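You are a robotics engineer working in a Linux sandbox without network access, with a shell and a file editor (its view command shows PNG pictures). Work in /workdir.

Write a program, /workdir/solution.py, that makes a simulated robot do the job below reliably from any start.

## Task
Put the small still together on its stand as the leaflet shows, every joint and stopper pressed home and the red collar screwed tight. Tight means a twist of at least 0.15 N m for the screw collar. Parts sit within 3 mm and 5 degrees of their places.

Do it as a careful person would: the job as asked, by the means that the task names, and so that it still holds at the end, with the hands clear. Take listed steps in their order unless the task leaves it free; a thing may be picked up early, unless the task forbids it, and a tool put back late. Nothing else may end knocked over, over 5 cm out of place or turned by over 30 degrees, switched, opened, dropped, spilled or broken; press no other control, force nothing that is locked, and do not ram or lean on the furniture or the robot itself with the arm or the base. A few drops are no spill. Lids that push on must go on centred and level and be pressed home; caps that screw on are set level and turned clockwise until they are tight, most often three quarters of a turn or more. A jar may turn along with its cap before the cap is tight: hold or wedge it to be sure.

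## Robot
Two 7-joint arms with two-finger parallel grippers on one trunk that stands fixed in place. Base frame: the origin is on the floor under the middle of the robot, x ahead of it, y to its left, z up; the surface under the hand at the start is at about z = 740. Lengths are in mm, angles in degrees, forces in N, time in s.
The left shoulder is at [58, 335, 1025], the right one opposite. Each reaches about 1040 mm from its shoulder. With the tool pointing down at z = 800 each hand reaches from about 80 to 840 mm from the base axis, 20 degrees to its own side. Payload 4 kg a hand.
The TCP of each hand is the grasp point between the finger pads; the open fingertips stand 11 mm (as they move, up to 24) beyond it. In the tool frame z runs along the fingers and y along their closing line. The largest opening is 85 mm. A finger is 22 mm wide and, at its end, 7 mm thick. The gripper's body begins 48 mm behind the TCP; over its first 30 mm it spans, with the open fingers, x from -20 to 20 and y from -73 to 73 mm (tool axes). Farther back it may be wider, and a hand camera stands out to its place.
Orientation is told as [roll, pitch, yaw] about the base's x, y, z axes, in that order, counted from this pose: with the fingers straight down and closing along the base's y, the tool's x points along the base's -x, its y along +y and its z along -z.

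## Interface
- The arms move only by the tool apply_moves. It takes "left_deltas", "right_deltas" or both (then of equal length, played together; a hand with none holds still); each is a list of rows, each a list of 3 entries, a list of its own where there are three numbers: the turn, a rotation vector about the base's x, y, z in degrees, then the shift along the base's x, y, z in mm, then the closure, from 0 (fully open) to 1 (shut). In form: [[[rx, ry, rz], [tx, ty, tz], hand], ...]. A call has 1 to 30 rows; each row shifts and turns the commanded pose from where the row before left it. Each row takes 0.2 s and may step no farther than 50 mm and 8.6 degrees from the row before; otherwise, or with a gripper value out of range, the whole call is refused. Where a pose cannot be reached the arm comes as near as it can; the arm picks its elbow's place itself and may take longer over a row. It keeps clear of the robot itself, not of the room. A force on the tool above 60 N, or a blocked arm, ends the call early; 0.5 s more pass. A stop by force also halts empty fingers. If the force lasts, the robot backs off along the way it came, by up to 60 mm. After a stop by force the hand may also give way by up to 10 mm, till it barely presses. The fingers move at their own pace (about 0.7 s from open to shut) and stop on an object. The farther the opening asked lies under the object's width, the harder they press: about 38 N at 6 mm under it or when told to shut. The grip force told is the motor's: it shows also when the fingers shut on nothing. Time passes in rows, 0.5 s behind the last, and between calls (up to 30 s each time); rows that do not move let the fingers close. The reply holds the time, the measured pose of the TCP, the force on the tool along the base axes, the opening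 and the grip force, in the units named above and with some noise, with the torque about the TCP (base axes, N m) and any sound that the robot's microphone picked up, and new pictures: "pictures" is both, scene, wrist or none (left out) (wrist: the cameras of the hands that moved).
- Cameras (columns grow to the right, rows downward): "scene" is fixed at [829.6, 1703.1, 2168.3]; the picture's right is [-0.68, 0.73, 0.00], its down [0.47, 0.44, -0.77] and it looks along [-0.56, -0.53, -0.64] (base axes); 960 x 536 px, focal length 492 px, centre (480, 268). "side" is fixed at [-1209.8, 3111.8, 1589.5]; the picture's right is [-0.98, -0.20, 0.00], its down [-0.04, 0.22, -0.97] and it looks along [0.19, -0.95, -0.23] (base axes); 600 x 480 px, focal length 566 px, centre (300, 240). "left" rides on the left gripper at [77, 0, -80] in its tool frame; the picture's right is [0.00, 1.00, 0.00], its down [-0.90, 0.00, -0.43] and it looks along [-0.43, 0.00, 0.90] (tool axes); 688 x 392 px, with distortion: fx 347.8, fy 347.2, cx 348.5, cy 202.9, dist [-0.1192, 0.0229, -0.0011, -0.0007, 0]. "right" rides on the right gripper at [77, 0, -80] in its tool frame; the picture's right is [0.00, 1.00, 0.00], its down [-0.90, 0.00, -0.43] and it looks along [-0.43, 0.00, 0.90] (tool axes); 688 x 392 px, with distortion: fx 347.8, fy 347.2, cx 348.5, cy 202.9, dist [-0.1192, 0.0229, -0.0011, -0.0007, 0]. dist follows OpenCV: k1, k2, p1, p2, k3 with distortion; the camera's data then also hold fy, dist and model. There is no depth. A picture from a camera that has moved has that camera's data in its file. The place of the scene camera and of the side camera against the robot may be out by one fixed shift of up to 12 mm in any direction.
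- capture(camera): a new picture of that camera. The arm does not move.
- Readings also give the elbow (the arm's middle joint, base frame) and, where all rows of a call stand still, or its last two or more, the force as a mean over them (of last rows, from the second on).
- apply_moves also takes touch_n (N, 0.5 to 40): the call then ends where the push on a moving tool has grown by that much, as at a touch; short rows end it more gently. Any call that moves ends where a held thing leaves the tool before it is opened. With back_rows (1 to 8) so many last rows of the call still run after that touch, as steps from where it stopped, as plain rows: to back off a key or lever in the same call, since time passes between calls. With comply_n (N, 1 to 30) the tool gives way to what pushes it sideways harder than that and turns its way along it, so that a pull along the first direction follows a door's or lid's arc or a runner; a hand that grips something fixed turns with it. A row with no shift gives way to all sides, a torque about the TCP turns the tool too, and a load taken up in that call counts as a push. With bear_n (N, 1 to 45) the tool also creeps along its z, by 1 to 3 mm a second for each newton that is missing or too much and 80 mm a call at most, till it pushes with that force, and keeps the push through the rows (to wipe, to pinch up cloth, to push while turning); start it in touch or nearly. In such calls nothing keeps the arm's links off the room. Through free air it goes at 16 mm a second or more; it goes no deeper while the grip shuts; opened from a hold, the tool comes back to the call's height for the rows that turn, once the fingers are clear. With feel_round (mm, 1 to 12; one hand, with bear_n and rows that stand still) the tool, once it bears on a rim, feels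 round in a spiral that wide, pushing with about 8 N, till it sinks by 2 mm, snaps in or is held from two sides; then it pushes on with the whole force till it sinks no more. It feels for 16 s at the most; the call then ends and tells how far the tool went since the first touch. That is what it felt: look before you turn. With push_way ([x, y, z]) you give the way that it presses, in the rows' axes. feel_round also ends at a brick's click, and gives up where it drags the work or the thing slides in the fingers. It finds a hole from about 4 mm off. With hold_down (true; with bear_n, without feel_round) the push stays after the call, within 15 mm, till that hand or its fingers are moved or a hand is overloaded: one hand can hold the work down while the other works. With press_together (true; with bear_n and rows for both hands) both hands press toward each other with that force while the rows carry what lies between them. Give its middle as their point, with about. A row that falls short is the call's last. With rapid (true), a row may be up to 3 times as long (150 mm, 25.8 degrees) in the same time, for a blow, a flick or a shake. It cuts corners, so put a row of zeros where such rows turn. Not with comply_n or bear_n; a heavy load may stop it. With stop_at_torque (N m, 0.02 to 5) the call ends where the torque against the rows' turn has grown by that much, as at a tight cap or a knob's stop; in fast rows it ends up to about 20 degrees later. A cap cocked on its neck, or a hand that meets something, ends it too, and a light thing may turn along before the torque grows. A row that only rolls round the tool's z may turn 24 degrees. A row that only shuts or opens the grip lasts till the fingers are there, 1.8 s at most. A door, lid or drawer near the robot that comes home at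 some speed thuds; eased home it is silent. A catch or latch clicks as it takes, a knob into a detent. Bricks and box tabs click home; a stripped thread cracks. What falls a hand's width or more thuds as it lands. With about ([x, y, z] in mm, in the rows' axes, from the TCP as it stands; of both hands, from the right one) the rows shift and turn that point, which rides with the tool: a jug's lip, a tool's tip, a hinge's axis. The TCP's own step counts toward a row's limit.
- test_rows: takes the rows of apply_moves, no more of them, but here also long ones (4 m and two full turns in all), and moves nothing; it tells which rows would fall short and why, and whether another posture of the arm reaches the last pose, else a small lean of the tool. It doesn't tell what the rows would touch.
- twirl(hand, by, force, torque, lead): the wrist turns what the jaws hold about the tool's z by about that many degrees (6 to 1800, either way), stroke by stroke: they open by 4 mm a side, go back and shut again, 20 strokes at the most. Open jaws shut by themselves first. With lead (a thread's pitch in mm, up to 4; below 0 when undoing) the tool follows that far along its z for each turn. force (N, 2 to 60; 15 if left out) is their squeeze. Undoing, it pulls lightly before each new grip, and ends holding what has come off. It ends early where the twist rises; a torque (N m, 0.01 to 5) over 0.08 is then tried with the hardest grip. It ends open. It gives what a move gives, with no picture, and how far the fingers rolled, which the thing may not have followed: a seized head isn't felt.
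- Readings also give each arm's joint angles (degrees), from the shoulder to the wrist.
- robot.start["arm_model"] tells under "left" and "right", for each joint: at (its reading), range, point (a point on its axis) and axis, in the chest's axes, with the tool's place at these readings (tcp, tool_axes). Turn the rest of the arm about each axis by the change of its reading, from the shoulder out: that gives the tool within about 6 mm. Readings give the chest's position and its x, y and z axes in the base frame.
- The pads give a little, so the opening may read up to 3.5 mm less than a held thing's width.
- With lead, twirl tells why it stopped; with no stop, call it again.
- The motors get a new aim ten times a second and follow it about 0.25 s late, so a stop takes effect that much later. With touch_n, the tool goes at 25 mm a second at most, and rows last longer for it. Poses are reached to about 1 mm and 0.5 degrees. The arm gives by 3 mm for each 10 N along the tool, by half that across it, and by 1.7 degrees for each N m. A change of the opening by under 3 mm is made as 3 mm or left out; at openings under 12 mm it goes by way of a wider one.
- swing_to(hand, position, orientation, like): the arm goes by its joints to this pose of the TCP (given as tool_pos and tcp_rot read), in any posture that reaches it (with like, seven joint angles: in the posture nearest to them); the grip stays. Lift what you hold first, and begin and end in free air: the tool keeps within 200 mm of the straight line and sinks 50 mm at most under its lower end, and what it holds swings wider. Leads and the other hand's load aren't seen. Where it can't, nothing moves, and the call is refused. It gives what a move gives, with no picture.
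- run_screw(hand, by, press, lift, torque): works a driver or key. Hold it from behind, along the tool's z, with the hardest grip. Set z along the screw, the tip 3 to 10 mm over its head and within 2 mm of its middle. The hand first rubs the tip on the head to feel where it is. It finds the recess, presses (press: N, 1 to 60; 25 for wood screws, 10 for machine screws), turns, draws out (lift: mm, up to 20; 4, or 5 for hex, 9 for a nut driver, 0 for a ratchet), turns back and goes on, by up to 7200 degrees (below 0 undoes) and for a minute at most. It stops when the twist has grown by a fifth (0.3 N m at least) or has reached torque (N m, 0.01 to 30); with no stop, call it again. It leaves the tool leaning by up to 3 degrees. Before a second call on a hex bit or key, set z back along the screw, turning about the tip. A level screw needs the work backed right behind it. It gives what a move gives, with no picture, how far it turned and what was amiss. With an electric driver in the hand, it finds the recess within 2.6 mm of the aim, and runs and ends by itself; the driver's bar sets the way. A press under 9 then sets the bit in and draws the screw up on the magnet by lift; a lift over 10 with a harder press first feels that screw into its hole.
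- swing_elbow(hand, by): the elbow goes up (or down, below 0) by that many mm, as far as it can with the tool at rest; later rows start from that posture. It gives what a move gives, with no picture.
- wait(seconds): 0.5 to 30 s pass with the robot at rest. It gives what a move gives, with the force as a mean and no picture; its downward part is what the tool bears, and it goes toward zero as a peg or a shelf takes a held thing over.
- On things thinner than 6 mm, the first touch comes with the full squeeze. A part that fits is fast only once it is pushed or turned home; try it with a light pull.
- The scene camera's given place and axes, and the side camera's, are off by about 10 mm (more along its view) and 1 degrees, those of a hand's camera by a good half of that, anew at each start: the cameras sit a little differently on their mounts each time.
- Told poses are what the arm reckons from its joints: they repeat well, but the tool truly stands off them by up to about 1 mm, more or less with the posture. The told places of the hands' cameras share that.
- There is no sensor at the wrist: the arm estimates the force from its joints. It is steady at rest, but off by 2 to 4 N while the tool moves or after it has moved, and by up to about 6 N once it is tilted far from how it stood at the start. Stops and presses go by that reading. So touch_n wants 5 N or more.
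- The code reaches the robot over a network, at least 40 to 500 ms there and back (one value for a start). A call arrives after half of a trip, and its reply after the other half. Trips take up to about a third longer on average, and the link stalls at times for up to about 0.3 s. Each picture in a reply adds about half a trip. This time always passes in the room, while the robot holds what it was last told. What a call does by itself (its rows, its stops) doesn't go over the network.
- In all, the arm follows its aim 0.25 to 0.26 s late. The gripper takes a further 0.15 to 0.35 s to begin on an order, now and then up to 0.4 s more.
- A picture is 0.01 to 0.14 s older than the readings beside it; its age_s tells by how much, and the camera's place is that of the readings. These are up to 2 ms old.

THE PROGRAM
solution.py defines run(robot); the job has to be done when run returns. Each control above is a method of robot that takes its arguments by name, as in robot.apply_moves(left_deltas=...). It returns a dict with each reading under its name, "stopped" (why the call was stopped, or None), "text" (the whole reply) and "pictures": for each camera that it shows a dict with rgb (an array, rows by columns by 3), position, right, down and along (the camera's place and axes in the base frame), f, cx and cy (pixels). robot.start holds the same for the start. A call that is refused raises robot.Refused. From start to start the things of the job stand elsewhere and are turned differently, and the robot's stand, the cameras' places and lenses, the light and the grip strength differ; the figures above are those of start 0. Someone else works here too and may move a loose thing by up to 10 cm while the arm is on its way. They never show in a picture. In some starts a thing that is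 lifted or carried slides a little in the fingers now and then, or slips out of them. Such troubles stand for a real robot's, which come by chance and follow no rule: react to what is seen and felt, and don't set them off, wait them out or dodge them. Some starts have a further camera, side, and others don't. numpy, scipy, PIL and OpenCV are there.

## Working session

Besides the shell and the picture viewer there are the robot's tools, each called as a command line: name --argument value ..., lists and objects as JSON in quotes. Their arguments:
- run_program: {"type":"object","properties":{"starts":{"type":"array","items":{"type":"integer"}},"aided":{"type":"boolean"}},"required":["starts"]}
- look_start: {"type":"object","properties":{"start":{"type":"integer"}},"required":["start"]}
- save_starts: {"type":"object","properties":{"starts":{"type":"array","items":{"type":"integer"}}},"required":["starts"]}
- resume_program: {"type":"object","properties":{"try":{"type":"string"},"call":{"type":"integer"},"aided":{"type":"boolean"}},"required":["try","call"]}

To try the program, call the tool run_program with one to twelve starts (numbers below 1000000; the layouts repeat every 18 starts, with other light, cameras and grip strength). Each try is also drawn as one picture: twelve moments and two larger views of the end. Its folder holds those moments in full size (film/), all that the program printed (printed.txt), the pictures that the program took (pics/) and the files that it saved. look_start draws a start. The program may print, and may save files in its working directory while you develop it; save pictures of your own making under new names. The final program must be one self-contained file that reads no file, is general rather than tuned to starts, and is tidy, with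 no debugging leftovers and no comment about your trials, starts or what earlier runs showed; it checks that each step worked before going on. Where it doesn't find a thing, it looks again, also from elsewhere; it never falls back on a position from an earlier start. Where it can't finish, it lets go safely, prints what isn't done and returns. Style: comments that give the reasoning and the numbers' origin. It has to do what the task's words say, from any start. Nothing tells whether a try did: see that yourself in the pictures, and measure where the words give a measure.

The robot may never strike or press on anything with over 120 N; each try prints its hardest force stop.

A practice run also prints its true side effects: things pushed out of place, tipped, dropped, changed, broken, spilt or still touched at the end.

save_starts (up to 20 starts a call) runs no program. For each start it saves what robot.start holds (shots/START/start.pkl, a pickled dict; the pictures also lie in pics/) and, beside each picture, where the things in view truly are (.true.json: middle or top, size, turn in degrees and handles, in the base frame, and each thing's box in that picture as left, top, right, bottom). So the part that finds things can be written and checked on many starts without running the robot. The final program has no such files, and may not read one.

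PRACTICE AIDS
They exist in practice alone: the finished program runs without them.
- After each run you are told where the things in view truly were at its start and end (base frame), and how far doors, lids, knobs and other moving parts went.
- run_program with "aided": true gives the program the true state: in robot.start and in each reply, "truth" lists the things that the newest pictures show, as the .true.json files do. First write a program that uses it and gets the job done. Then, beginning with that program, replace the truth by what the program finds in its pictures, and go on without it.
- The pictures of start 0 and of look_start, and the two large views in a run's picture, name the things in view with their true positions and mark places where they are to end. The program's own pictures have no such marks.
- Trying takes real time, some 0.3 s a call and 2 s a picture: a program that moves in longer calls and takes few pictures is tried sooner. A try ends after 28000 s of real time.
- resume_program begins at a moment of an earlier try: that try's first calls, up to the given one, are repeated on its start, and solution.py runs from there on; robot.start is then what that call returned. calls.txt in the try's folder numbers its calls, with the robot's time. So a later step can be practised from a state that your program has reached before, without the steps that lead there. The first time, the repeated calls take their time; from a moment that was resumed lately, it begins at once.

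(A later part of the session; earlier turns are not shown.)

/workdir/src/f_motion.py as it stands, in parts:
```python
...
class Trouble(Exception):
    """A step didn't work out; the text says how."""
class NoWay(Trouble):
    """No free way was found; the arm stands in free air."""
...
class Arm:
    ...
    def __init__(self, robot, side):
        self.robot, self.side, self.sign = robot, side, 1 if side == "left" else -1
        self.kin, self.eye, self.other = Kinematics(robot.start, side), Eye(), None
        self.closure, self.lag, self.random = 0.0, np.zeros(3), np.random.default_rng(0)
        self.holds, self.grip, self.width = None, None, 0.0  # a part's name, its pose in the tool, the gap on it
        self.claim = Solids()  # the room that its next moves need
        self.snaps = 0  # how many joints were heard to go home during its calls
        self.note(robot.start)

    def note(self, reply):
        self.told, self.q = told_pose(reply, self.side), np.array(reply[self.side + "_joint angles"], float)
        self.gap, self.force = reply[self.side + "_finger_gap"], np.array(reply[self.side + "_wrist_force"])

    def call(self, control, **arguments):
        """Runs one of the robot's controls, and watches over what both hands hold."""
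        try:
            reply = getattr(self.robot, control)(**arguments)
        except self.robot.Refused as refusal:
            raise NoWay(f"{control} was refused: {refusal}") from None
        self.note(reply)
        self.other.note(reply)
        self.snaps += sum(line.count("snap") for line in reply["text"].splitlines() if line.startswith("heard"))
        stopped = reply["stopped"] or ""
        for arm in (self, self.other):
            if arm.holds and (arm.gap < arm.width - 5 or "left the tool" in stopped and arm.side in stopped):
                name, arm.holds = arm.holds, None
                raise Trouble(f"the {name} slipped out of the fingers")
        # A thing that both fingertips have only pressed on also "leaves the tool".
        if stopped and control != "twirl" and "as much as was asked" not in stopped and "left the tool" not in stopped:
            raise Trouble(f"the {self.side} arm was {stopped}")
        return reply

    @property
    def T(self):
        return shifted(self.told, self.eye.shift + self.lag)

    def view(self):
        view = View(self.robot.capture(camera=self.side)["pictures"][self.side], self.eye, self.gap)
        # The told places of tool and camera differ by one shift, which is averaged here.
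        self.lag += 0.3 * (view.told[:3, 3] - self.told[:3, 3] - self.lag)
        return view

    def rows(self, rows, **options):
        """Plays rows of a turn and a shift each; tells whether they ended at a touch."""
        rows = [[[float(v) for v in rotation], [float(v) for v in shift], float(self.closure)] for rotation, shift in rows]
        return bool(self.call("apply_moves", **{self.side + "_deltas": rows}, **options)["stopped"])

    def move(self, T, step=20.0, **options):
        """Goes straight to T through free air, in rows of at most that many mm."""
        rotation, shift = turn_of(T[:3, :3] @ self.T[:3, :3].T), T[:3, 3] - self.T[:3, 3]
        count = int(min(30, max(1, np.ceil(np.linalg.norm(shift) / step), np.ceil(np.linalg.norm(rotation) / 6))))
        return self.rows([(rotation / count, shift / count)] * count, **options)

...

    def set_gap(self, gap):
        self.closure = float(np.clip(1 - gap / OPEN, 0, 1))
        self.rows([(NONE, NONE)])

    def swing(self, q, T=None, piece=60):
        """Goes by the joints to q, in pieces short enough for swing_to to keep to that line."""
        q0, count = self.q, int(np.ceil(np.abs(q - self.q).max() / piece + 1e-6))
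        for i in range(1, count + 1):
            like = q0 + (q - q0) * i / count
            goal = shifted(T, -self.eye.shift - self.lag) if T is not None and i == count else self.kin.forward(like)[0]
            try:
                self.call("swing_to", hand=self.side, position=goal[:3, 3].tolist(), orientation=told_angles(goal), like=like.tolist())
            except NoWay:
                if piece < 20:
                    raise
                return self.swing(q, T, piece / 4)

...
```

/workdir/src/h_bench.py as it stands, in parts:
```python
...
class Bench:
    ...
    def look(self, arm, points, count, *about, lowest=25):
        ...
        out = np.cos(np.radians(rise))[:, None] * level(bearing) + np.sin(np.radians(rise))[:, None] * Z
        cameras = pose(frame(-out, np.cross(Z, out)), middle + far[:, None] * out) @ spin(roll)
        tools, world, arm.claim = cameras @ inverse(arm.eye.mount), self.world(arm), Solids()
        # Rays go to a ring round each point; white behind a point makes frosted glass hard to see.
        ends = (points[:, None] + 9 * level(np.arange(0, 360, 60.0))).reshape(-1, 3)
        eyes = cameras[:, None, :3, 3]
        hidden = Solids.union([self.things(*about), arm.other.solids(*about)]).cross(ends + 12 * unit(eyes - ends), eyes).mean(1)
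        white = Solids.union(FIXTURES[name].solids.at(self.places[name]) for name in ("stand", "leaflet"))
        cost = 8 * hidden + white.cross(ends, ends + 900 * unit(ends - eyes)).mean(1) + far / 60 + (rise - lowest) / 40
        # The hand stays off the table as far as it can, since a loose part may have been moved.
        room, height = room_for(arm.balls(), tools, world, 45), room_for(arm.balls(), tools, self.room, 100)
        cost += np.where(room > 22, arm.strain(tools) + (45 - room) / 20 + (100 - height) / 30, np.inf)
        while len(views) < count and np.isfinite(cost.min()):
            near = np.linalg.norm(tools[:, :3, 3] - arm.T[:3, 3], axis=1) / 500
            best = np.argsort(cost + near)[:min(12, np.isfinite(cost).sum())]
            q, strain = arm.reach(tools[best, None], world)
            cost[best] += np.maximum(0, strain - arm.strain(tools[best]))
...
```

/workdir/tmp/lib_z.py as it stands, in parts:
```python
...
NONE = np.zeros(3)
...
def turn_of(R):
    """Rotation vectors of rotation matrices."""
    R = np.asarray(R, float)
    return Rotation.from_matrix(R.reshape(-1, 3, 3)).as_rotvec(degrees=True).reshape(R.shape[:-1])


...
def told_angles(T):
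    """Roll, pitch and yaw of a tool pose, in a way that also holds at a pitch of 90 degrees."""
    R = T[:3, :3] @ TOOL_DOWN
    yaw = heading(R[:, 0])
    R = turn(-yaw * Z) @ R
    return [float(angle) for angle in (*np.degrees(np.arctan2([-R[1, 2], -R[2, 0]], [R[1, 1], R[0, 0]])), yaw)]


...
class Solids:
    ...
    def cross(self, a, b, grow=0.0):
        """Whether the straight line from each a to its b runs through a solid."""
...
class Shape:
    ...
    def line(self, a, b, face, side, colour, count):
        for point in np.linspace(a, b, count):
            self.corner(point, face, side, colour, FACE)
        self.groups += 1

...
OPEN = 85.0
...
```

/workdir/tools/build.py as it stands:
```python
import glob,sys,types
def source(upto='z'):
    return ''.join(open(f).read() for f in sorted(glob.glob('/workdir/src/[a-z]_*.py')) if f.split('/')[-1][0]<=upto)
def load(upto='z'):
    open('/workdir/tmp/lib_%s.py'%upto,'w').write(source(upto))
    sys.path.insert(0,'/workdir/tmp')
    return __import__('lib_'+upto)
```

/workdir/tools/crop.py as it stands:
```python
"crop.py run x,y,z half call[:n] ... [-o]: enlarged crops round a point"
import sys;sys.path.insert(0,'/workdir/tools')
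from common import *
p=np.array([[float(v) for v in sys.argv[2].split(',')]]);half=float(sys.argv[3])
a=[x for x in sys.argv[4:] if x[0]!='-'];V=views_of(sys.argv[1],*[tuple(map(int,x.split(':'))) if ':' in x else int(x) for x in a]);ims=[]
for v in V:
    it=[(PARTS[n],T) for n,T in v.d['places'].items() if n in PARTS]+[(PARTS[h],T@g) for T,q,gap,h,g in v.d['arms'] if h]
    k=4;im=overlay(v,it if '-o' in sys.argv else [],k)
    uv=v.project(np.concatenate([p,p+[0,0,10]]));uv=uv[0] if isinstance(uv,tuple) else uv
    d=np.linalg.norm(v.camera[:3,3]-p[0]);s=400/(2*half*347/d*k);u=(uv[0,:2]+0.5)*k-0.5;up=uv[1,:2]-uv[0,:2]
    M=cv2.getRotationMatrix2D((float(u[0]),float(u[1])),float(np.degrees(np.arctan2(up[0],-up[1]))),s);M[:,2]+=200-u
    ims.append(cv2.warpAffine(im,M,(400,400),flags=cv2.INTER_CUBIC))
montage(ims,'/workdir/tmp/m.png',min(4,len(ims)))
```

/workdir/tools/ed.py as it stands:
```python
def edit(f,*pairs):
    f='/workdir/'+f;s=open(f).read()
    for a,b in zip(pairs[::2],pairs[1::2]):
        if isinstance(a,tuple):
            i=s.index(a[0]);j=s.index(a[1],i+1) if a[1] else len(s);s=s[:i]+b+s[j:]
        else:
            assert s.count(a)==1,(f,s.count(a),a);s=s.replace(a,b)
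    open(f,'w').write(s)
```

```bash
cd /workdir && sed -n 1,215p src/e_vision.py
```

```text
# ---------------------------------------------------------------- seeing

class View:
    """One picture of a hand's camera. eye is the object that knows how that camera truly sits."""

    def __init__(self, picture, eye, gap):
        self.rgb, self.eye, self.gap = np.ascontiguousarray(picture["rgb"]), eye, gap
        self.lens = [picture["f"], picture["fy"], picture["cx"], picture["cy"], *picture["dist"]]
        self.told = pose(frame(picture["along"], picture["right"]), picture["position"]) @ inverse(CAMERA)
        self.grey, self.other_arm = eye.grey, Solids()

    @property
    def tool(self):
        return shifted(self.told, self.eye.shift)

    @property
    def camera(self):
        return self.tool @ self.eye.mount

    def project(self, points):
        """Pixels of points, whether they lie in the picture, and the size of a pixel there."""
        fx, fy, cx, cy, k1, k2, p1, p2, _ = self.lens
        C = self.camera
        x, y, depth = np.moveaxis((points - C[:3, 3]) @ C[:3, :3], -1, 0)
        x, y = x / np.maximum(depth, 1), y / np.maximum(depth, 1)
        r2 = x * x + y * y
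        bulge = 1 + k1 * r2 + k2 * r2 * r2
        u = cx + fx * (x * bulge + 2 * p1 * x * y + p2 * (r2 + 2 * x * x))
        v = cy + fy * (y * bulge + 2 * p2 * x * y + p1 * (r2 + 2 * y * y))
        rows, columns = self.rgb.shape[:2]
        inside = (depth > 30) & (r2 < 2.2) & (u > 3) & (v > 3) & (u < columns - 4) & (v < rows - 4)
        return np.stack([u, v], -1), inside, depth / fx

    def sample(self, pixels):
        flat = np.clip(pixels, -9, 2000).reshape(-1, pixels.shape[-2], 2).astype(np.float32)
        parts = [cv2.remap(self.rgb, flat[i:i + 30000], None, cv2.INTER_LINEAR, borderMode=cv2.BORDER_REPLICATE)
                 for i in range(0, len(flat), 30000)]
        return np.concatenate(parts).reshape(pixels.shape[:-1] + (3,)).astype(np.float32)

    def cover(self, solids):
        """The mask of the pixels that these solids cover."""
        fx, fy, cx, cy, *dist = self.lens
        rows, columns = self.rgb.shape[:2]
        pixels = np.dstack(np.meshgrid(np.arange(1.5, columns, 4), np.arange(1.5, rows, 4)))
        rays = cv2.undistortPoints(pixels.reshape(-1, 1, 2), np.array([[fx, 0, cx], [0, fy, cy], [0, 0, 1]]), np.array(dist))
        ends = carry(self.camera, 2000 * np.pad(rays[:, 0], ((0, 0), (0, 1)), constant_values=1))
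        hit = solids.cross(self.camera[:3, 3], ends, grow=1.5).reshape(pixels.shape[:2])
        return cv2.resize(hit.astype(np.float32), (columns, rows)) > 0.2

    def classify(self, bench):
        """Gives each pixel one bit for each colour that it may have, judged against the bench's grey."""
        self.blind = self.cover(hand_solids(self.gap).at(self.tool))
        on_bench = self.cover(bench) & ~self.blind
        light = np.log(cv2.GaussianBlur(self.rgb, (0, 0), 0.8).astype(np.float32) + 10)
        seen = light[::4, ::4][on_bench[::4, ::4]]
        if len(seen) > 500:
            # The table is the most common colour there and is darker than the things that cover it.
            self.eye.grey = np.median(seen[seen.sum(1) <= np.percentile(seen.sum(1), 70)], 0)
        self.grey = self.eye.grey
        light -= self.grey.astype(np.float32)
        bright = light.mean(-1)
        hue = light - bright[..., None]
        strength = np.linalg.norm(hue, axis=-1)
        # Sheen and shadows change the table's brightness slowly, so that is followed from place to place.
        small, plain, around = bright[::4, ::4], ((strength < 0.15) & on_bench)[::4, ::4], 0.0
        for _ in range(6):
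            weight = (plain & (np.abs(small - around) < 0.15)).astype(np.float32)
            around = cv2.GaussianBlur(weight * small, (0, 0), 5) / (cv2.GaussianBlur(weight, (0, 0), 5) + 0.02)
        bright -= cv2.resize(around, bright.shape[::-1])
        tests = [hue @ unit(v).astype(np.float32) > np.maximum(0.97 * strength, 0.65 if name == "copper" else 0.25)
                 for name, v in HUES.items()]
        tests += [(bright > 0.17) & (strength < 0.25), (bright < -0.25) & (strength < 0.3)]
        self.classes = sum(test.astype(np.uint16) << bit for bit, test in enumerate(tests))
        self.unknown = np.where(on_bench, 0, 0xFFFF).astype(np.uint16)


class Eye:
    """How a hand's camera truly sits on the tool, and how far that arm stands off its told places."""

    def __init__(self):
        self.mount, self.shift, self.grey = CAMERA.copy(), np.zeros(3), np.log([110.0, 115.0, 125.0])


MIX = np.array(list(MIXES.values()), np.float32)


def find_edges(shape, T, view, reach, screens=None):
    """Looks for the edges of a shape at each of the poses T within reach pixels of where they should be.
    Gives for each edge point its place, its way out, how far out the edge was found, that finding's
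    weight, and whether the point can be seen at all."""
    eye = view.camera[:3, 3]
    points, ways, shows, colours, groups = shape.outline(carry(inverse(T), [eye])[:, 0])
    points, ways = points @ np.swapaxes(T[:, :3, :3], 1, 2) + T[:, None, :3, 3], ways @ np.swapaxes(T[:, :3, :3], 1, 2)
    pixels, inside, size = view.project(points)
    shows &= inside
    if screens is not None:
        shows[shows] = ~screens.cross(points[shows], eye, grow=1.0)
    offset, weight = np.zeros((2,) + shows.shape)
    if shows.any():
        step = view.project(points[shows] + size[shows, None] * ways[shows])[0] - pixels[shows]
        line = view.sample(pixels[shows][:, None] + np.arange(-reach - 2, reach + 3)[:, None] * step[:, None])
        # Dividing by the line's own mean takes out the exposure and the colour cast.
        colours = np.broadcast_to(colours, shows.shape)[shows]
        glare = np.log(line[:, -2:].mean(1) + 10).mean(1) > view.grey.mean() + 0.5
        line = np.einsum("nsc,nc->ns", line, MIX[colours] / (line.mean(1) + 15))
        fall = line[:, :-2] - line[:, 2:]
        # Before the white stand or leaflet, frosted glass may as well be the darker side of its edge.
        either = glare & (colours == COLOURS.index("white")) & bool(shape.rods)
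        fall[either] = np.abs(fall[either])
        peak = (fall[:, 1:-1] >= fall[:, :-2]) & (fall[:, 1:-1] >= fall[:, 2:])
        nearness = np.exp(-0.5 * (np.arange(-reach, reach + 1) / (0.5 + 0.6 * reach)) ** 2)
        best = np.argmax(peak * np.minimum(fall[:, 1:-1], 0.6 + 0.1 * fall[:, 1:-1]) * nearness, 1)
        rows = np.arange(len(best))
        a, b, c = (fall[rows, best + k] for k in range(3))
        offset[shows] = (best - reach + np.clip((c - a) / np.maximum(2 * (2 * b - a - c), 1e-3), -0.5, 0.5)) * size[shows]
        weight[shows] = peak[rows, best] * np.clip((b - 0.08) / 0.2, 0, 1)
    return Edges(points, ways, offset, weight, shows, size, groups)


@dataclass
class Edges:
    points: np.ndarray
    ways: np.ndarray
    offset: np.ndarray
    weight: np.ndarray
    shows: np.ndarray
    size: np.ndarray
    groups: np.ndarray

    def agreement(self, within):
        """The weights, lowered where an edge lies more than so many pixels off."""
        return self.weight / (1 + (self.offset / (within * self.size)) ** 2) ** 2

    def slopes(self, about):
        """How each offset changes with a turn (in radians) about that point and with a shift."""
        return np.concatenate([np.cross(self.points - about[..., None, :], self.ways), self.ways], -1)


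def nudged(T, step, about):
    R = turn(np.degrees(step[..., :3]))
    return pose(R, step[..., 3:] + about - np.einsum("...ij,...j->...i", R, about)) @ T


def twist(T, T0, point):
    """The turn (in radians) from T0 to T and the shift of a point that rides with them."""
    R = T[..., :3, :3] @ np.swapaxes(T0[..., :3, :3], -1, -2)
    return np.concatenate([np.radians(turn_of(R)), (carry(T, [point]) - carry(T0, [point]))[..., 0, :]], -1)


def doubt(tilt, yaw, across, up):
    """The information matrix of a pose that is unsure by so many degrees and mm."""
    return np.diag(1 / np.array([*np.radians([tilt, tilt, yaw]), across, across, up]) ** 2)


def fit(shape, T, views, sure, screens=None, reaches=(6, 4, 3, 2, 2)):
    """Moves each of the poses T till the shape's edges lie on those of the pictures; sure is the
    information on the poses given. Returns the poses, and for each and each group of edges the count
    of points that agree and of those that could be seen."""
    T0, T = T, T.copy()
    hands = [Solids.union([hand_solids(v.gap).at(v.tool), v.other_arm, screens or Solids()]) for v in views]
    for i, reach in enumerate((*reaches, 1)):
        middle = carry(T, [shape.middle])[:, 0]
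        A = np.broadcast_to(sure, (len(T), 6, 6)).copy()
        b = -np.einsum("nij,nj->ni", A, twist(T, T0, shape.middle))
        agree, seen = np.zeros((2, len(T), shape.groups))
        for view, hand in zip(views, hands):
            near = view.project(carry(T, shape.solids.T[:, :3, 3]))[1].any(1)
            if near.any():
                e = find_edges(shape, T[near], view, reach, hand)
                J, w = e.slopes(middle[near]), e.agreement(0.5 + 0.5 * reach) / e.size ** 2
                A[near] += np.swapaxes(J * w[..., None], 1, 2) @ J
                b[near] += np.einsum("npi,np->ni", J, w * e.offset)
                member = np.eye(shape.groups)[e.groups]
                agree[near] += e.agreement(2.0) @ member
                seen[near] += e.shows @ member
        if i == len(reaches):
            return T, agree, seen
        # The small damping keeps ways that no edge tells about, such as a round part's roll, from drifting.
        T = nudged(T, np.linalg.solve(A + doubt(10, 10, 5, 5), b[..., None])[..., 0], middle)


def best_fit(shape, T, views, sure, screens, tries=np.eye(4)[None]):
    """The best of the fits that start from T, moved by each of the tries, and its share of edges found."""
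    found, agree, seen = fit(shape, T @ tries, views, sure, screens, (7, 5, 4, 3, 2, 2))
    score = agree.sum(1) / (seen.sum(1) + 6)
    # Of two fits that are about as good, the one nearer to T is taken.
    best = np.argmax(score - np.abs(carry(found, shape.marks) - carry(T, shape.marks)).max((1, 2)) / 200)
    return found[best], score[best]


class Volume:
    """How well the pictures agree, cell by cell above the table, that a colour is there."""
    CELL = 4.0

    def __init__(self, views, low, high):
        self.views, self.low, self.layers = views, np.array(low, float), {}
        self.grid = np.stack(np.meshgrid(*(np.arange(a, b, self.CELL) for a, b in zip(low, high)), indexing="ij"), -1)

    def layer(self, colour, height):
        """The score of each cell in the layer with that number, from 0 to 1."""
        if colour.startswith("not "):
            return 1 - self.layer(colour[4:], height)
        if height not in self.layers:
            points = np.dstack([self.grid, np.full(self.grid.shape[:2], height * self.CELL)])
            self.layers[height] = bits = []
            for view in self.views:
                pixels, inside, _ = view.project(points)
                u, v = np.round(pixels[inside]).astype(int).T
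                bits.append((inside, view.classes[v, u] & ~view.unknown[v, u], ~view.unknown[v, u]))
        if (colour, height) not in self.layers:
            yes, known = np.zeros((2,) + self.grid.shape[:2], np.float32)
            for inside, classes, told in self.layers[height]:
                yes[inside] += classes >> COLOURS.index(colour) & 1
```

```bash
cd /workdir && sed -n 75,181p src/c_shapes.py; grep -n "def best_fit" -A16 src/e_vision.py | tail -18; python tools/crop.py 010_start8 540,-45,875 60 468:2 504:2 -o
```

```text
@dataclass
class Rod:
    """A round piece of a part from a to b, in the part's frame; without a colour it is clear glass.
    rim is the colour in which its top face stands out, bore the radius of the hole in that face."""
    a: np.ndarray
    b: np.ndarray
    ra: float
    rb: float
    colour: str = None
    rim: str = None
    bore: float = 0.0


def rod(z0, z1, r, colour=None, x=0.0, foot=None, **top):
    """An upright rod; foot is its lower radius where it tapers."""
    return Rod(np.array([x, 0.0, z0]), np.array([x, 0.0, z1]), foot or r, r, colour, **top)


def tube(a, b, r, colour=None):
    return Rod(np.array(a, float), np.array(b, float), r, r, colour)


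class Shape:
    """What is known of a rigid thing: its solids, the edges that a camera can see on it, and probes
    (points that show a known colour, or lack it, from every side). Edges come in groups, one to a piece."""

    def __init__(self, rods=(), boxes=(), probes=()):
        self.rods, self.corners, self.flanks, self.probes, self.groups = rods, [], [], list(probes), 0
        each = [Solids.cylinder(r.a, r.b, max(r.ra, r.rb)) for r in rods]
        self.solids = Solids.union([*each, *boxes])
        self.opaque = Solids.union([*(Solids.cylinder(r.a, r.b, min(r.ra, r.rb)) for r in rods if r.colour), *boxes])
        self.hull, beside = np.zeros((0, 3)), []
        for r, solid in zip(rods, each):
            axis, length = solid.T[0, :3, 2], 2 * solid.half[0, 2]
            around = level(np.arange(0, 360, 15)) @ solid.T[0, :3, :3].T
            self.hull = np.concatenate([self.hull, r.a + r.ra * around, r.b + r.rb * around])
            if r.colour:
                self.circle(r.a, -axis, r.ra, r.colour, OUTLINE)
                self.circle(r.b, axis, r.rb, r.colour, BOTH if r.colour == "white" and r.bore else OUTLINE)
                count = max(2, min(10, round(length / 3)))
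                for t, side in itertools.product((np.arange(count) + 0.75) / (count + 0.5), (1, -1)):
                    self.flanks.append([*(r.a + t * (r.b - r.a)), *axis, r.ra + t * (r.rb - r.ra),
                                        (r.rb - r.ra) / length, side, COLOURS.index(r.colour), self.groups])
                self.probes += [(r.a + t * (r.b - r.a) + (min(r.ra, r.rb) - 2) * v, r.colour)
                                for t in (0.96 if r.bore else 0.8, 0.3) for v in around[::6]]
                beside += [(p, r.colour) for p in (*(r.b + (r.rb + 8) * around[::6]), r.a - 9 * axis, r.b + 9 * axis)]
            elif r.rim:
                self.circle(r.b, axis, r.rb, r.rim, FACE)
                self.probes += [(r.b + (r.rb + r.bore) / 2 * v, r.rim) for v in around[::3]]
                beside += [(p, r.rim) for p in r.b + (r.rb + 8) * around[::6]]
            if r.bore:
                self.circle(r.b, axis, -r.bore, r.rim or r.colour, FACE)
            self.groups += bool(r.colour or r.rim)
        self.probes += [(p, "not " + colour) for p, colour in beside if self.opaque.distance(p) > 5]
        self.marks = np.array([end for r in rods for end in (r.a, r.b)] or [(0, 100, 0), (0, -100, 0)])
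        self.middle = (self.hull.min(0) + self.hull.max(0)) / 2 if len(rods) else np.zeros(3)

    def corner(self, point, face, side, colour, kind):
        """A point on the edge between two faces with these normals."""
        self.corners.append([*point, *face, *side, kind, COLOURS.index(colour), self.groups])

    def circle(self, centre, face, radius, colour, kind):
        """A radius below zero makes it the edge of a hole."""
        count = 4 * max(2, min(8, round(abs(radius) / 2.2)))
        for v in level((np.arange(count) + 0.5) * 360 / count) @ frame(face, [0.8, 0.6, 0.01]).T:
            self.corner(centre + abs(radius) * v, face, np.sign(radius) * v, colour, kind)

    def line(self, a, b, face, side, colour, count):
        for point in np.linspace(a, b, count):
            self.corner(point, face, side, colour, FACE)
        self.groups += 1

    def slab(self, half_x, half_y, z, edge, colour):
        """The four edges of a level top face."""
        for sx, sy in ((1, 0), (-1, 0), (0, 1), (0, -1)):
            middle, run = np.array([sx * half_x, sy * half_y, z]), np.array([sy * (half_x - 6), sx * (half_y - 6), 0])
            self.line(middle - run, middle + run, Z, (sx, sy, 0), edge, round(np.linalg.norm(run) / 6))
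        self.probes += [((sx * (half_x - 5), sy * (half_y - 5), z), colour)
                        for sx, sy in itertools.product((-1, 1), (-1, -0.5, 0, 0.5, 1))]

    def outline(self, eye):
        """For each eye (n x 3, in the shape's frame): the edge points, the way out of the shape across
        the line of sight at each, whether it shows, its colour and its group."""
        eye = eye[:, None]
        c = np.array(self.corners).reshape(-1, 12)
        point, face, side, kind = c[:, :3], c[:, 3:6], c[:, 6:9], c[:, 9]
        sight = unit(eye - point)
        on_face, on_side = np.sum(sight * face, -1), np.sum(sight * side, -1)
        shows = (kind != OUTLINE) & (on_face > 0.35) | (kind != FACE) & (on_face * on_side < 0)
        way = unit(np.abs(on_face)[..., None] * side - (np.sign(on_face) * on_side)[..., None] * face)

        f = np.array(self.flanks).reshape(-1, 11)
        centre, axis, radius, slope, hand = f[:, :3], f[:, 3:6], f[:, 6:7], f[:, 7:8], f[:, 8:9]
        height = np.sum((eye - centre) * axis, -1, keepdims=True)
        toward = eye - centre - height * axis
        cos = (radius + slope * height) / (np.linalg.norm(toward, axis=-1, keepdims=True) + 1e-9)
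        out = cos * unit(toward) + hand * np.sqrt(np.maximum(1 - cos ** 2, 0)) * np.cross(axis, unit(toward))

        points = np.concatenate([np.broadcast_to(point, way.shape), centre + radius * out], 1)
        ways = np.concatenate([way, unit(out - slope * axis)], 1)
        shows = np.concatenate([shows, np.abs(cos[..., 0]) < 0.9], 1)
        # An outline with more of the same thing right behind it has no contrast.
        behind = np.concatenate([np.where(kind == OUTLINE, 40.0, 0.0), np.full(len(f), 40.0)])[:, None]
        shows &= ~self.opaque.cross(points + 0.3 * ways - behind * unit(eye - points), eye, grow=-0.3)
        return points, ways, shows, *np.concatenate([c[:, 10:], f[:, 9:]]).astype(int).T
184:def best_fit(shape, T, views, sure, screens, tries=np.eye(4)[None]):
185-    """The best of the fits that start from T, moved by each of the tries, and its share of edges found."""
186-    found, agree, seen = fit(shape, T @ tries, views, sure, screens, (7, 5, 4, 3, 2, 2))
187-    score = agree.sum(1) / (seen.sum(1) + 6)
188-    # Of two fits that are about as good, the one nearer to T is taken.
189-    best = np.argmax(score - np.abs(carry(found, shape.marks) - carry(T, shape.marks)).max((1, 2)) / 200)
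190-    return found[best], score[best]
191-
192-
193-class Volume:
194-    """How well the pictures agree, cell by cell above the table, that a colour is there."""
195-    CELL = 4.0
196-
197-    def __init__(self, views, low, high):
198-        self.views, self.low, self.layers = views, np.array(low, float), {}
199-        self.grid = np.stack(np.meshgrid(*(np.arange(a, b, self.CELL) for a, b in zip(low, high)), indexing="ij"), -1)
200-
```

View /workdir/tmp/m.png

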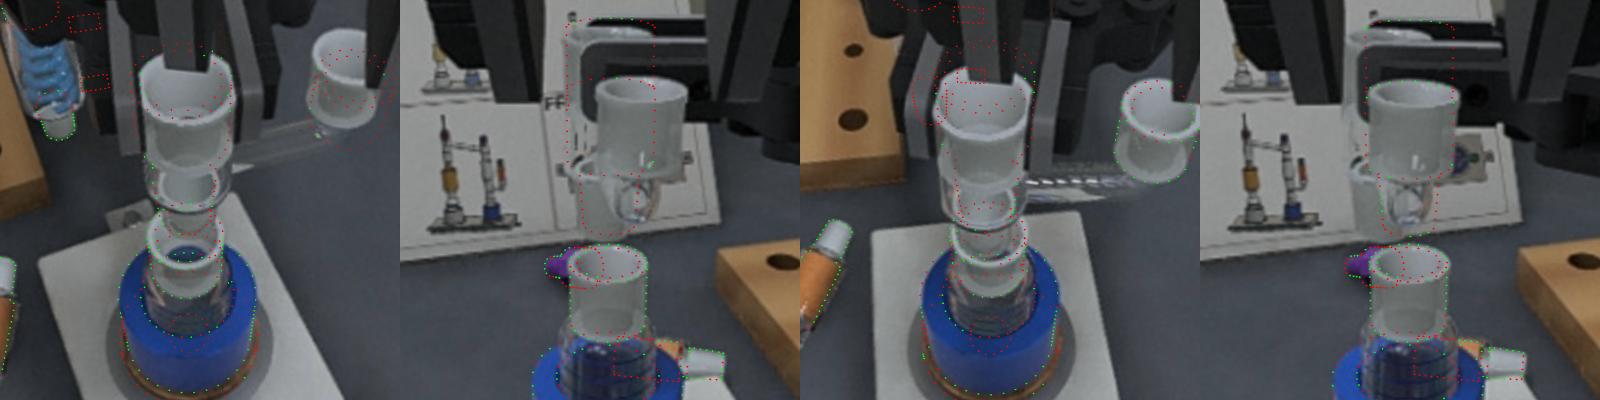

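```bash
cd /workdir && cp -r src tmp/src_010 && grep -n "def usual_rests" -A22 src/e_vision.py && PYTHONPATH=tools python - <<'EOF'
from ed import edit
edit('src/f_motion.py',
'''        self.snaps = 0  # how many joints were heard to go home during its calls
''','''        self.heard, self.unloaded = 0, 0.0  # the snaps in its replies; the upward force read before a touch
''',
('''    def call(self, control''','''    @property
    def T(self)'''),
'''    def call(self, control, **arguments):
        """Runs one of the robot's controls, listens for joints that snap home and watches over what both hands hold."""
        try:
            reply = getattr(self.robot, control)(**arguments)
        except self.robot.Refused as refusal:
            raise NoWay(f"{control} was refused: {refusal}") from None
        self.heard += sum(line.count("snap") for line in reply["text"].splitlines() if line.startswith("heard"))
        if control == "capture":
            return reply
        self.note(reply)
        self.other.note(reply)
        for arm in (self, self.other):
            # Fingers that get to the opening asked of them hold nothing.
            if arm.holds and arm.gap < OPEN * (1 - arm.closure) + 0.6:
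                name, arm.holds = arm.holds, None
                raise Trouble(f"the {name} slipped out of the fingers")
        # A thing also "leaves the tool" where it only slides, or where both fingertips had pressed on it.
        if reply["stopped"] and control != "twirl" and not any(why in reply["stopped"] for why in ("was asked", "left the tool")):
            raise Trouble(f"the {self.side} arm was {reply['stopped']}")
        return reply

    @property
    def snaps(self):
        return self.heard + self.other.heard

''',
'self.robot.capture(camera=self.side)','self.call("capture", camera=self.side)',
('''    def move(self, T, step''','''    def set_gap'''),
'''    def move(self, T, step=20.0, touch=None):
        """Goes straight to T in rows of at most that many mm, or till the push on the tool has grown by
        touch N. Tells whether it stopped short; after a touch the arm lets up."""
        rotation, shift = turn_of(T[:3, :3] @ self.T[:3, :3].T), T[:3, 3] - self.T[:3, 3]
        # A turn of one degree moves the ends of a held part by up to 1.5 mm.
        count = int(max(1, np.ceil(np.linalg.norm(shift) / step), np.ceil(np.linalg.norm(rotation) / min(6, step / 1.5))))
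        return any(self.rows([(rotation / count, shift / count)] * min(30, count - done), **{"touch_n": touch} if touch else {})
                   for done in range(0, count, 30))

    def settle(self, T):
        """Goes to T and makes up for what the arm falls short."""
        for _ in range(3):
            self.move(T, step=8)
            if np.linalg.norm(T[:3, 3] - self.T[:3, 3]) < 0.25:
                break
        self.unloaded = self.force[2]

    def press(self, force, give, step=3.0):
        """From a touch, pushes down till something snaps home, that force is met or the tool has sunk by
        give, and lets up again."""
        top, snaps, pushed = self.T[2, 3], self.snaps, 0.0
        while self.snaps == snaps and self.force[2] - self.unloaded < force and top - self.T[2, 3] < give and pushed < give + force:
            more = np.clip((force + 1 - self.force[2] + self.unloaded) / self.STIFFNESS, 1, step)
            self.rows([(NONE, -more * Z), (NONE, NONE), (NONE, NONE)])
            pushed += more
        # First the arm's own give is taken back, then that of the glassware.
        self.rows([(NONE, (pushed - top + self.T[2, 3] - 0.5) / 3 * Z)] * 3)
        for _ in range(3):
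            if self.force[2] - self.unloaded > 4:
                self.rows([(NONE, min(2, (self.force[2] - self.unloaded - 1) / self.STIFFNESS) * Z), (NONE, NONE)])

''',
'''                self.call("swing_to", hand=self.side, position=goal[:3, 3].tolist(), orientation=told_angles(goal), like=like.tolist())
''','''                aim = dict(hand=self.side, position=goal[:3, 3].tolist(), orientation=told_angles(goal), like=like.tolist())
                if self.call("swing_to", **aim)["stopped"]:
                    self.call("swing_to", **aim)
''')
edit('src/h_bench.py','cost = 8 * hidden + white.cross(','cost = 8 * hidden + 3 * white.cross(')
EOF
grep -n "def call" -B2 -A3 tools/fake.py | head; sed -n 1,200p tools/fake.py
```

```text
299:def usual_rests(name, table):
300-    """The ways in which a part stands or lies by itself, on the table or in its rack."""
301-    rests = [resting(name, *way, table) for way in [(0, 0), *RESTS.get(name, [] if name in SQUAT else [(90, 0)])]]
302-    return rests + ([pose(p=(0, 0, table + IN_RACK[name]))] if name in IN_RACK else [])
303-
304-
305-def odd_rests(name, table):
306-    """All other ways, in steps that the edge fit can bridge: leaning, or up on something."""
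307-    rolls = np.arange(0, 360, 30.0) if name in BRANCHED else [0.0]
308-    return [resting(name, tilt, roll, table + up)
309-            for tilt in np.arange(0, 181, 15.0) for roll in (rolls if 0 < tilt < 180 else [0.0]) for up in (0, 8, 16, 24)]
310-
311-
312-def colour_match(shape, T, views):
313-    """For each pose, the share of its probes that show their colour in the views."""
314-    points = carry(T, [p for p, colour in shape.probes if colour in COLOURS])
315-    bits = np.array([COLOURS.index(colour) for _, colour in shape.probes if colour in COLOURS])
316-    yes, known = np.zeros((2, len(T)))
317-    for view in views:
318-        pixels, inside, _ = view.project(points)
319-        u, v = np.moveaxis(np.round(pixels * inside[..., None]).astype(int), -1, 0)
320-        inside &= ~view.blind[v, u]
321-        yes += (inside * (view.classes[v, u] >> bits & 1)).sum(1)
"A robot without physics or pictures, to catch errors in the planning and bookkeeping."
import sys;sys.path.insert(0,'/workdir/tools')
import os
os.environ['OPENBLAS_NUM_THREADS']='1'
import build,pickle,time,numpy as np,re
np.set_printoptions(precision=1,suppress=True,linewidth=200)
L=build.load('x');globals().update({k:v for k,v in vars(L).items() if k[0]!='_'})
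VERBOSE='-v' in sys.argv
def say(*a):
    if VERBOSE or not str(a[0]).startswith('  ') or 'cornered' in str(a[0]): print(' '.join('%.1f'%x if isinstance(x,(float,np.floating)) else str(x) for x in a if x is not None),flush=True)
L.say=say;L.off=lambda *a:None
class Fake:
    class Refused(Exception): pass
    def __init__(s,n):
        s.start=pickle.load(open(f'/workdir/shots/{n}/start.pkl','rb'));s.r=dict(s.start);s.kin={k:Kinematics(s.start,k) for k in SIDES};s.t=0;s.calls=0;s.pics=0;s.job=None;s.width={k:0 for k in SIDES}
        for k in SIDES: s.put(k,np.array(s.r[k+'_joint angles']))
    def put(s,k,q):
        T=s.kin[k].forward(q)[0];s.r.update({k+'_joint angles':q,k+'_tool_pos':T[:3,3],k+'_tcp_rot':told_angles(T),'stopped':None,'text':''});s.calls+=1;return dict(s.r)
    def swing_to(s,hand,position,orientation,like):
        T=pose(Rotation.from_euler('xyz',orientation,degrees=True).as_matrix()@TOOL_DOWN,position);q=s.kin[hand].follow(np.array(like),T)[0]
        s.t+=1.2+np.abs(q-s.r[hand+'_joint angles']).max()/28;return s.put(hand,q)
    def apply_moves(s,left_deltas=None,right_deltas=None,**o):
        k='left' if left_deltas else 'right';q=np.array(s.r[k+'_joint angles']);T=s.kin[k].forward(q)[0];assert len(left_deltas or right_deltas)<=30
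        for r,t,c in left_deltas or right_deltas:
            assert np.linalg.norm(t)<=50 and np.linalg.norm(r)<=8.6
            T=pose(turn(r)@T[:3,:3],T[:3,3]+t);q,ok=s.kin[k].follow(q,T);s.t+=0.2
            if not ok: print('!! row falls short',k,q)
        g=85*(1-c)
        if g>s.width[k]+1 and s.job.arms[k=='right'].holds is None and s.r[k+'_finger_gap']==s.width[k]: s.width[k]=0
        s.r[k+'_finger_gap']=max(g,s.width[k]);s.t+=0.7;return s.put(k,q)
    def twirl(s,hand,**k): return s.put(hand,np.array(s.r[hand+'_joint angles']))
def poses_of(n):
    return dict(pickle.load(open('/workdir/tmp/poses2.pkl','rb'))[n])
def play(n):
    r=Fake(n);j=r.job=Job(r);F=poses_of(n)
    j.places={k:(at_rest(k,T,F['stand'][2,3]) if k in PARTS else T) for k,T in F.items() if T is not None};j.room=room_round(F['stand'][:3,3])
    def view(a): r.pics+=1;return type('V',(),{'eye':a.eye})
    Arm.view=view;L.best_fit=lambda shape,T,*a,**k:(T,0.8);Arm.press=lambda *a:True
    lower=Job.lower
    def l2(arm,T,*a,**k):
        h=lower(j,arm,T,*a,**k)
        if h<0: arm.move(T);h=0
        return h
    j.lower=l2;j.get_to_know=lambda:None;j.inspect=lambda name:None
    pick=Job.pick
    def p2(s,name,move):
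        move.arm.set_gap(move.grasp.opening);r.width[move.arm.side]=move.grasp.width
        try: pick(s,name,move)
        except Trouble: r.width[move.arm.side]=0;raise
    j.pick=lambda name,move:p2(j,name,move)
    return r,j
if __name__=='__main__':
  for n in [int(a) for a in sys.argv[1:] if a[0]!='-']:
    r,j=play(n);t0=time.time();print('== layout',n);j.prepare()
    for st in STEPS:
        try: j.do(st)
        except Trouble as e:
            print('!!',st.name,repr(e));j.places[st.name]=j.seat(st);j.fitted.append(st.name)
            for a in j.arms: a.holds=None;r.width[a.side]=0
    print('robot %.0f s, %d calls, %d pics, cpu %.0f'%(r.t,r.calls,r.pics,time.time()-t0))
```

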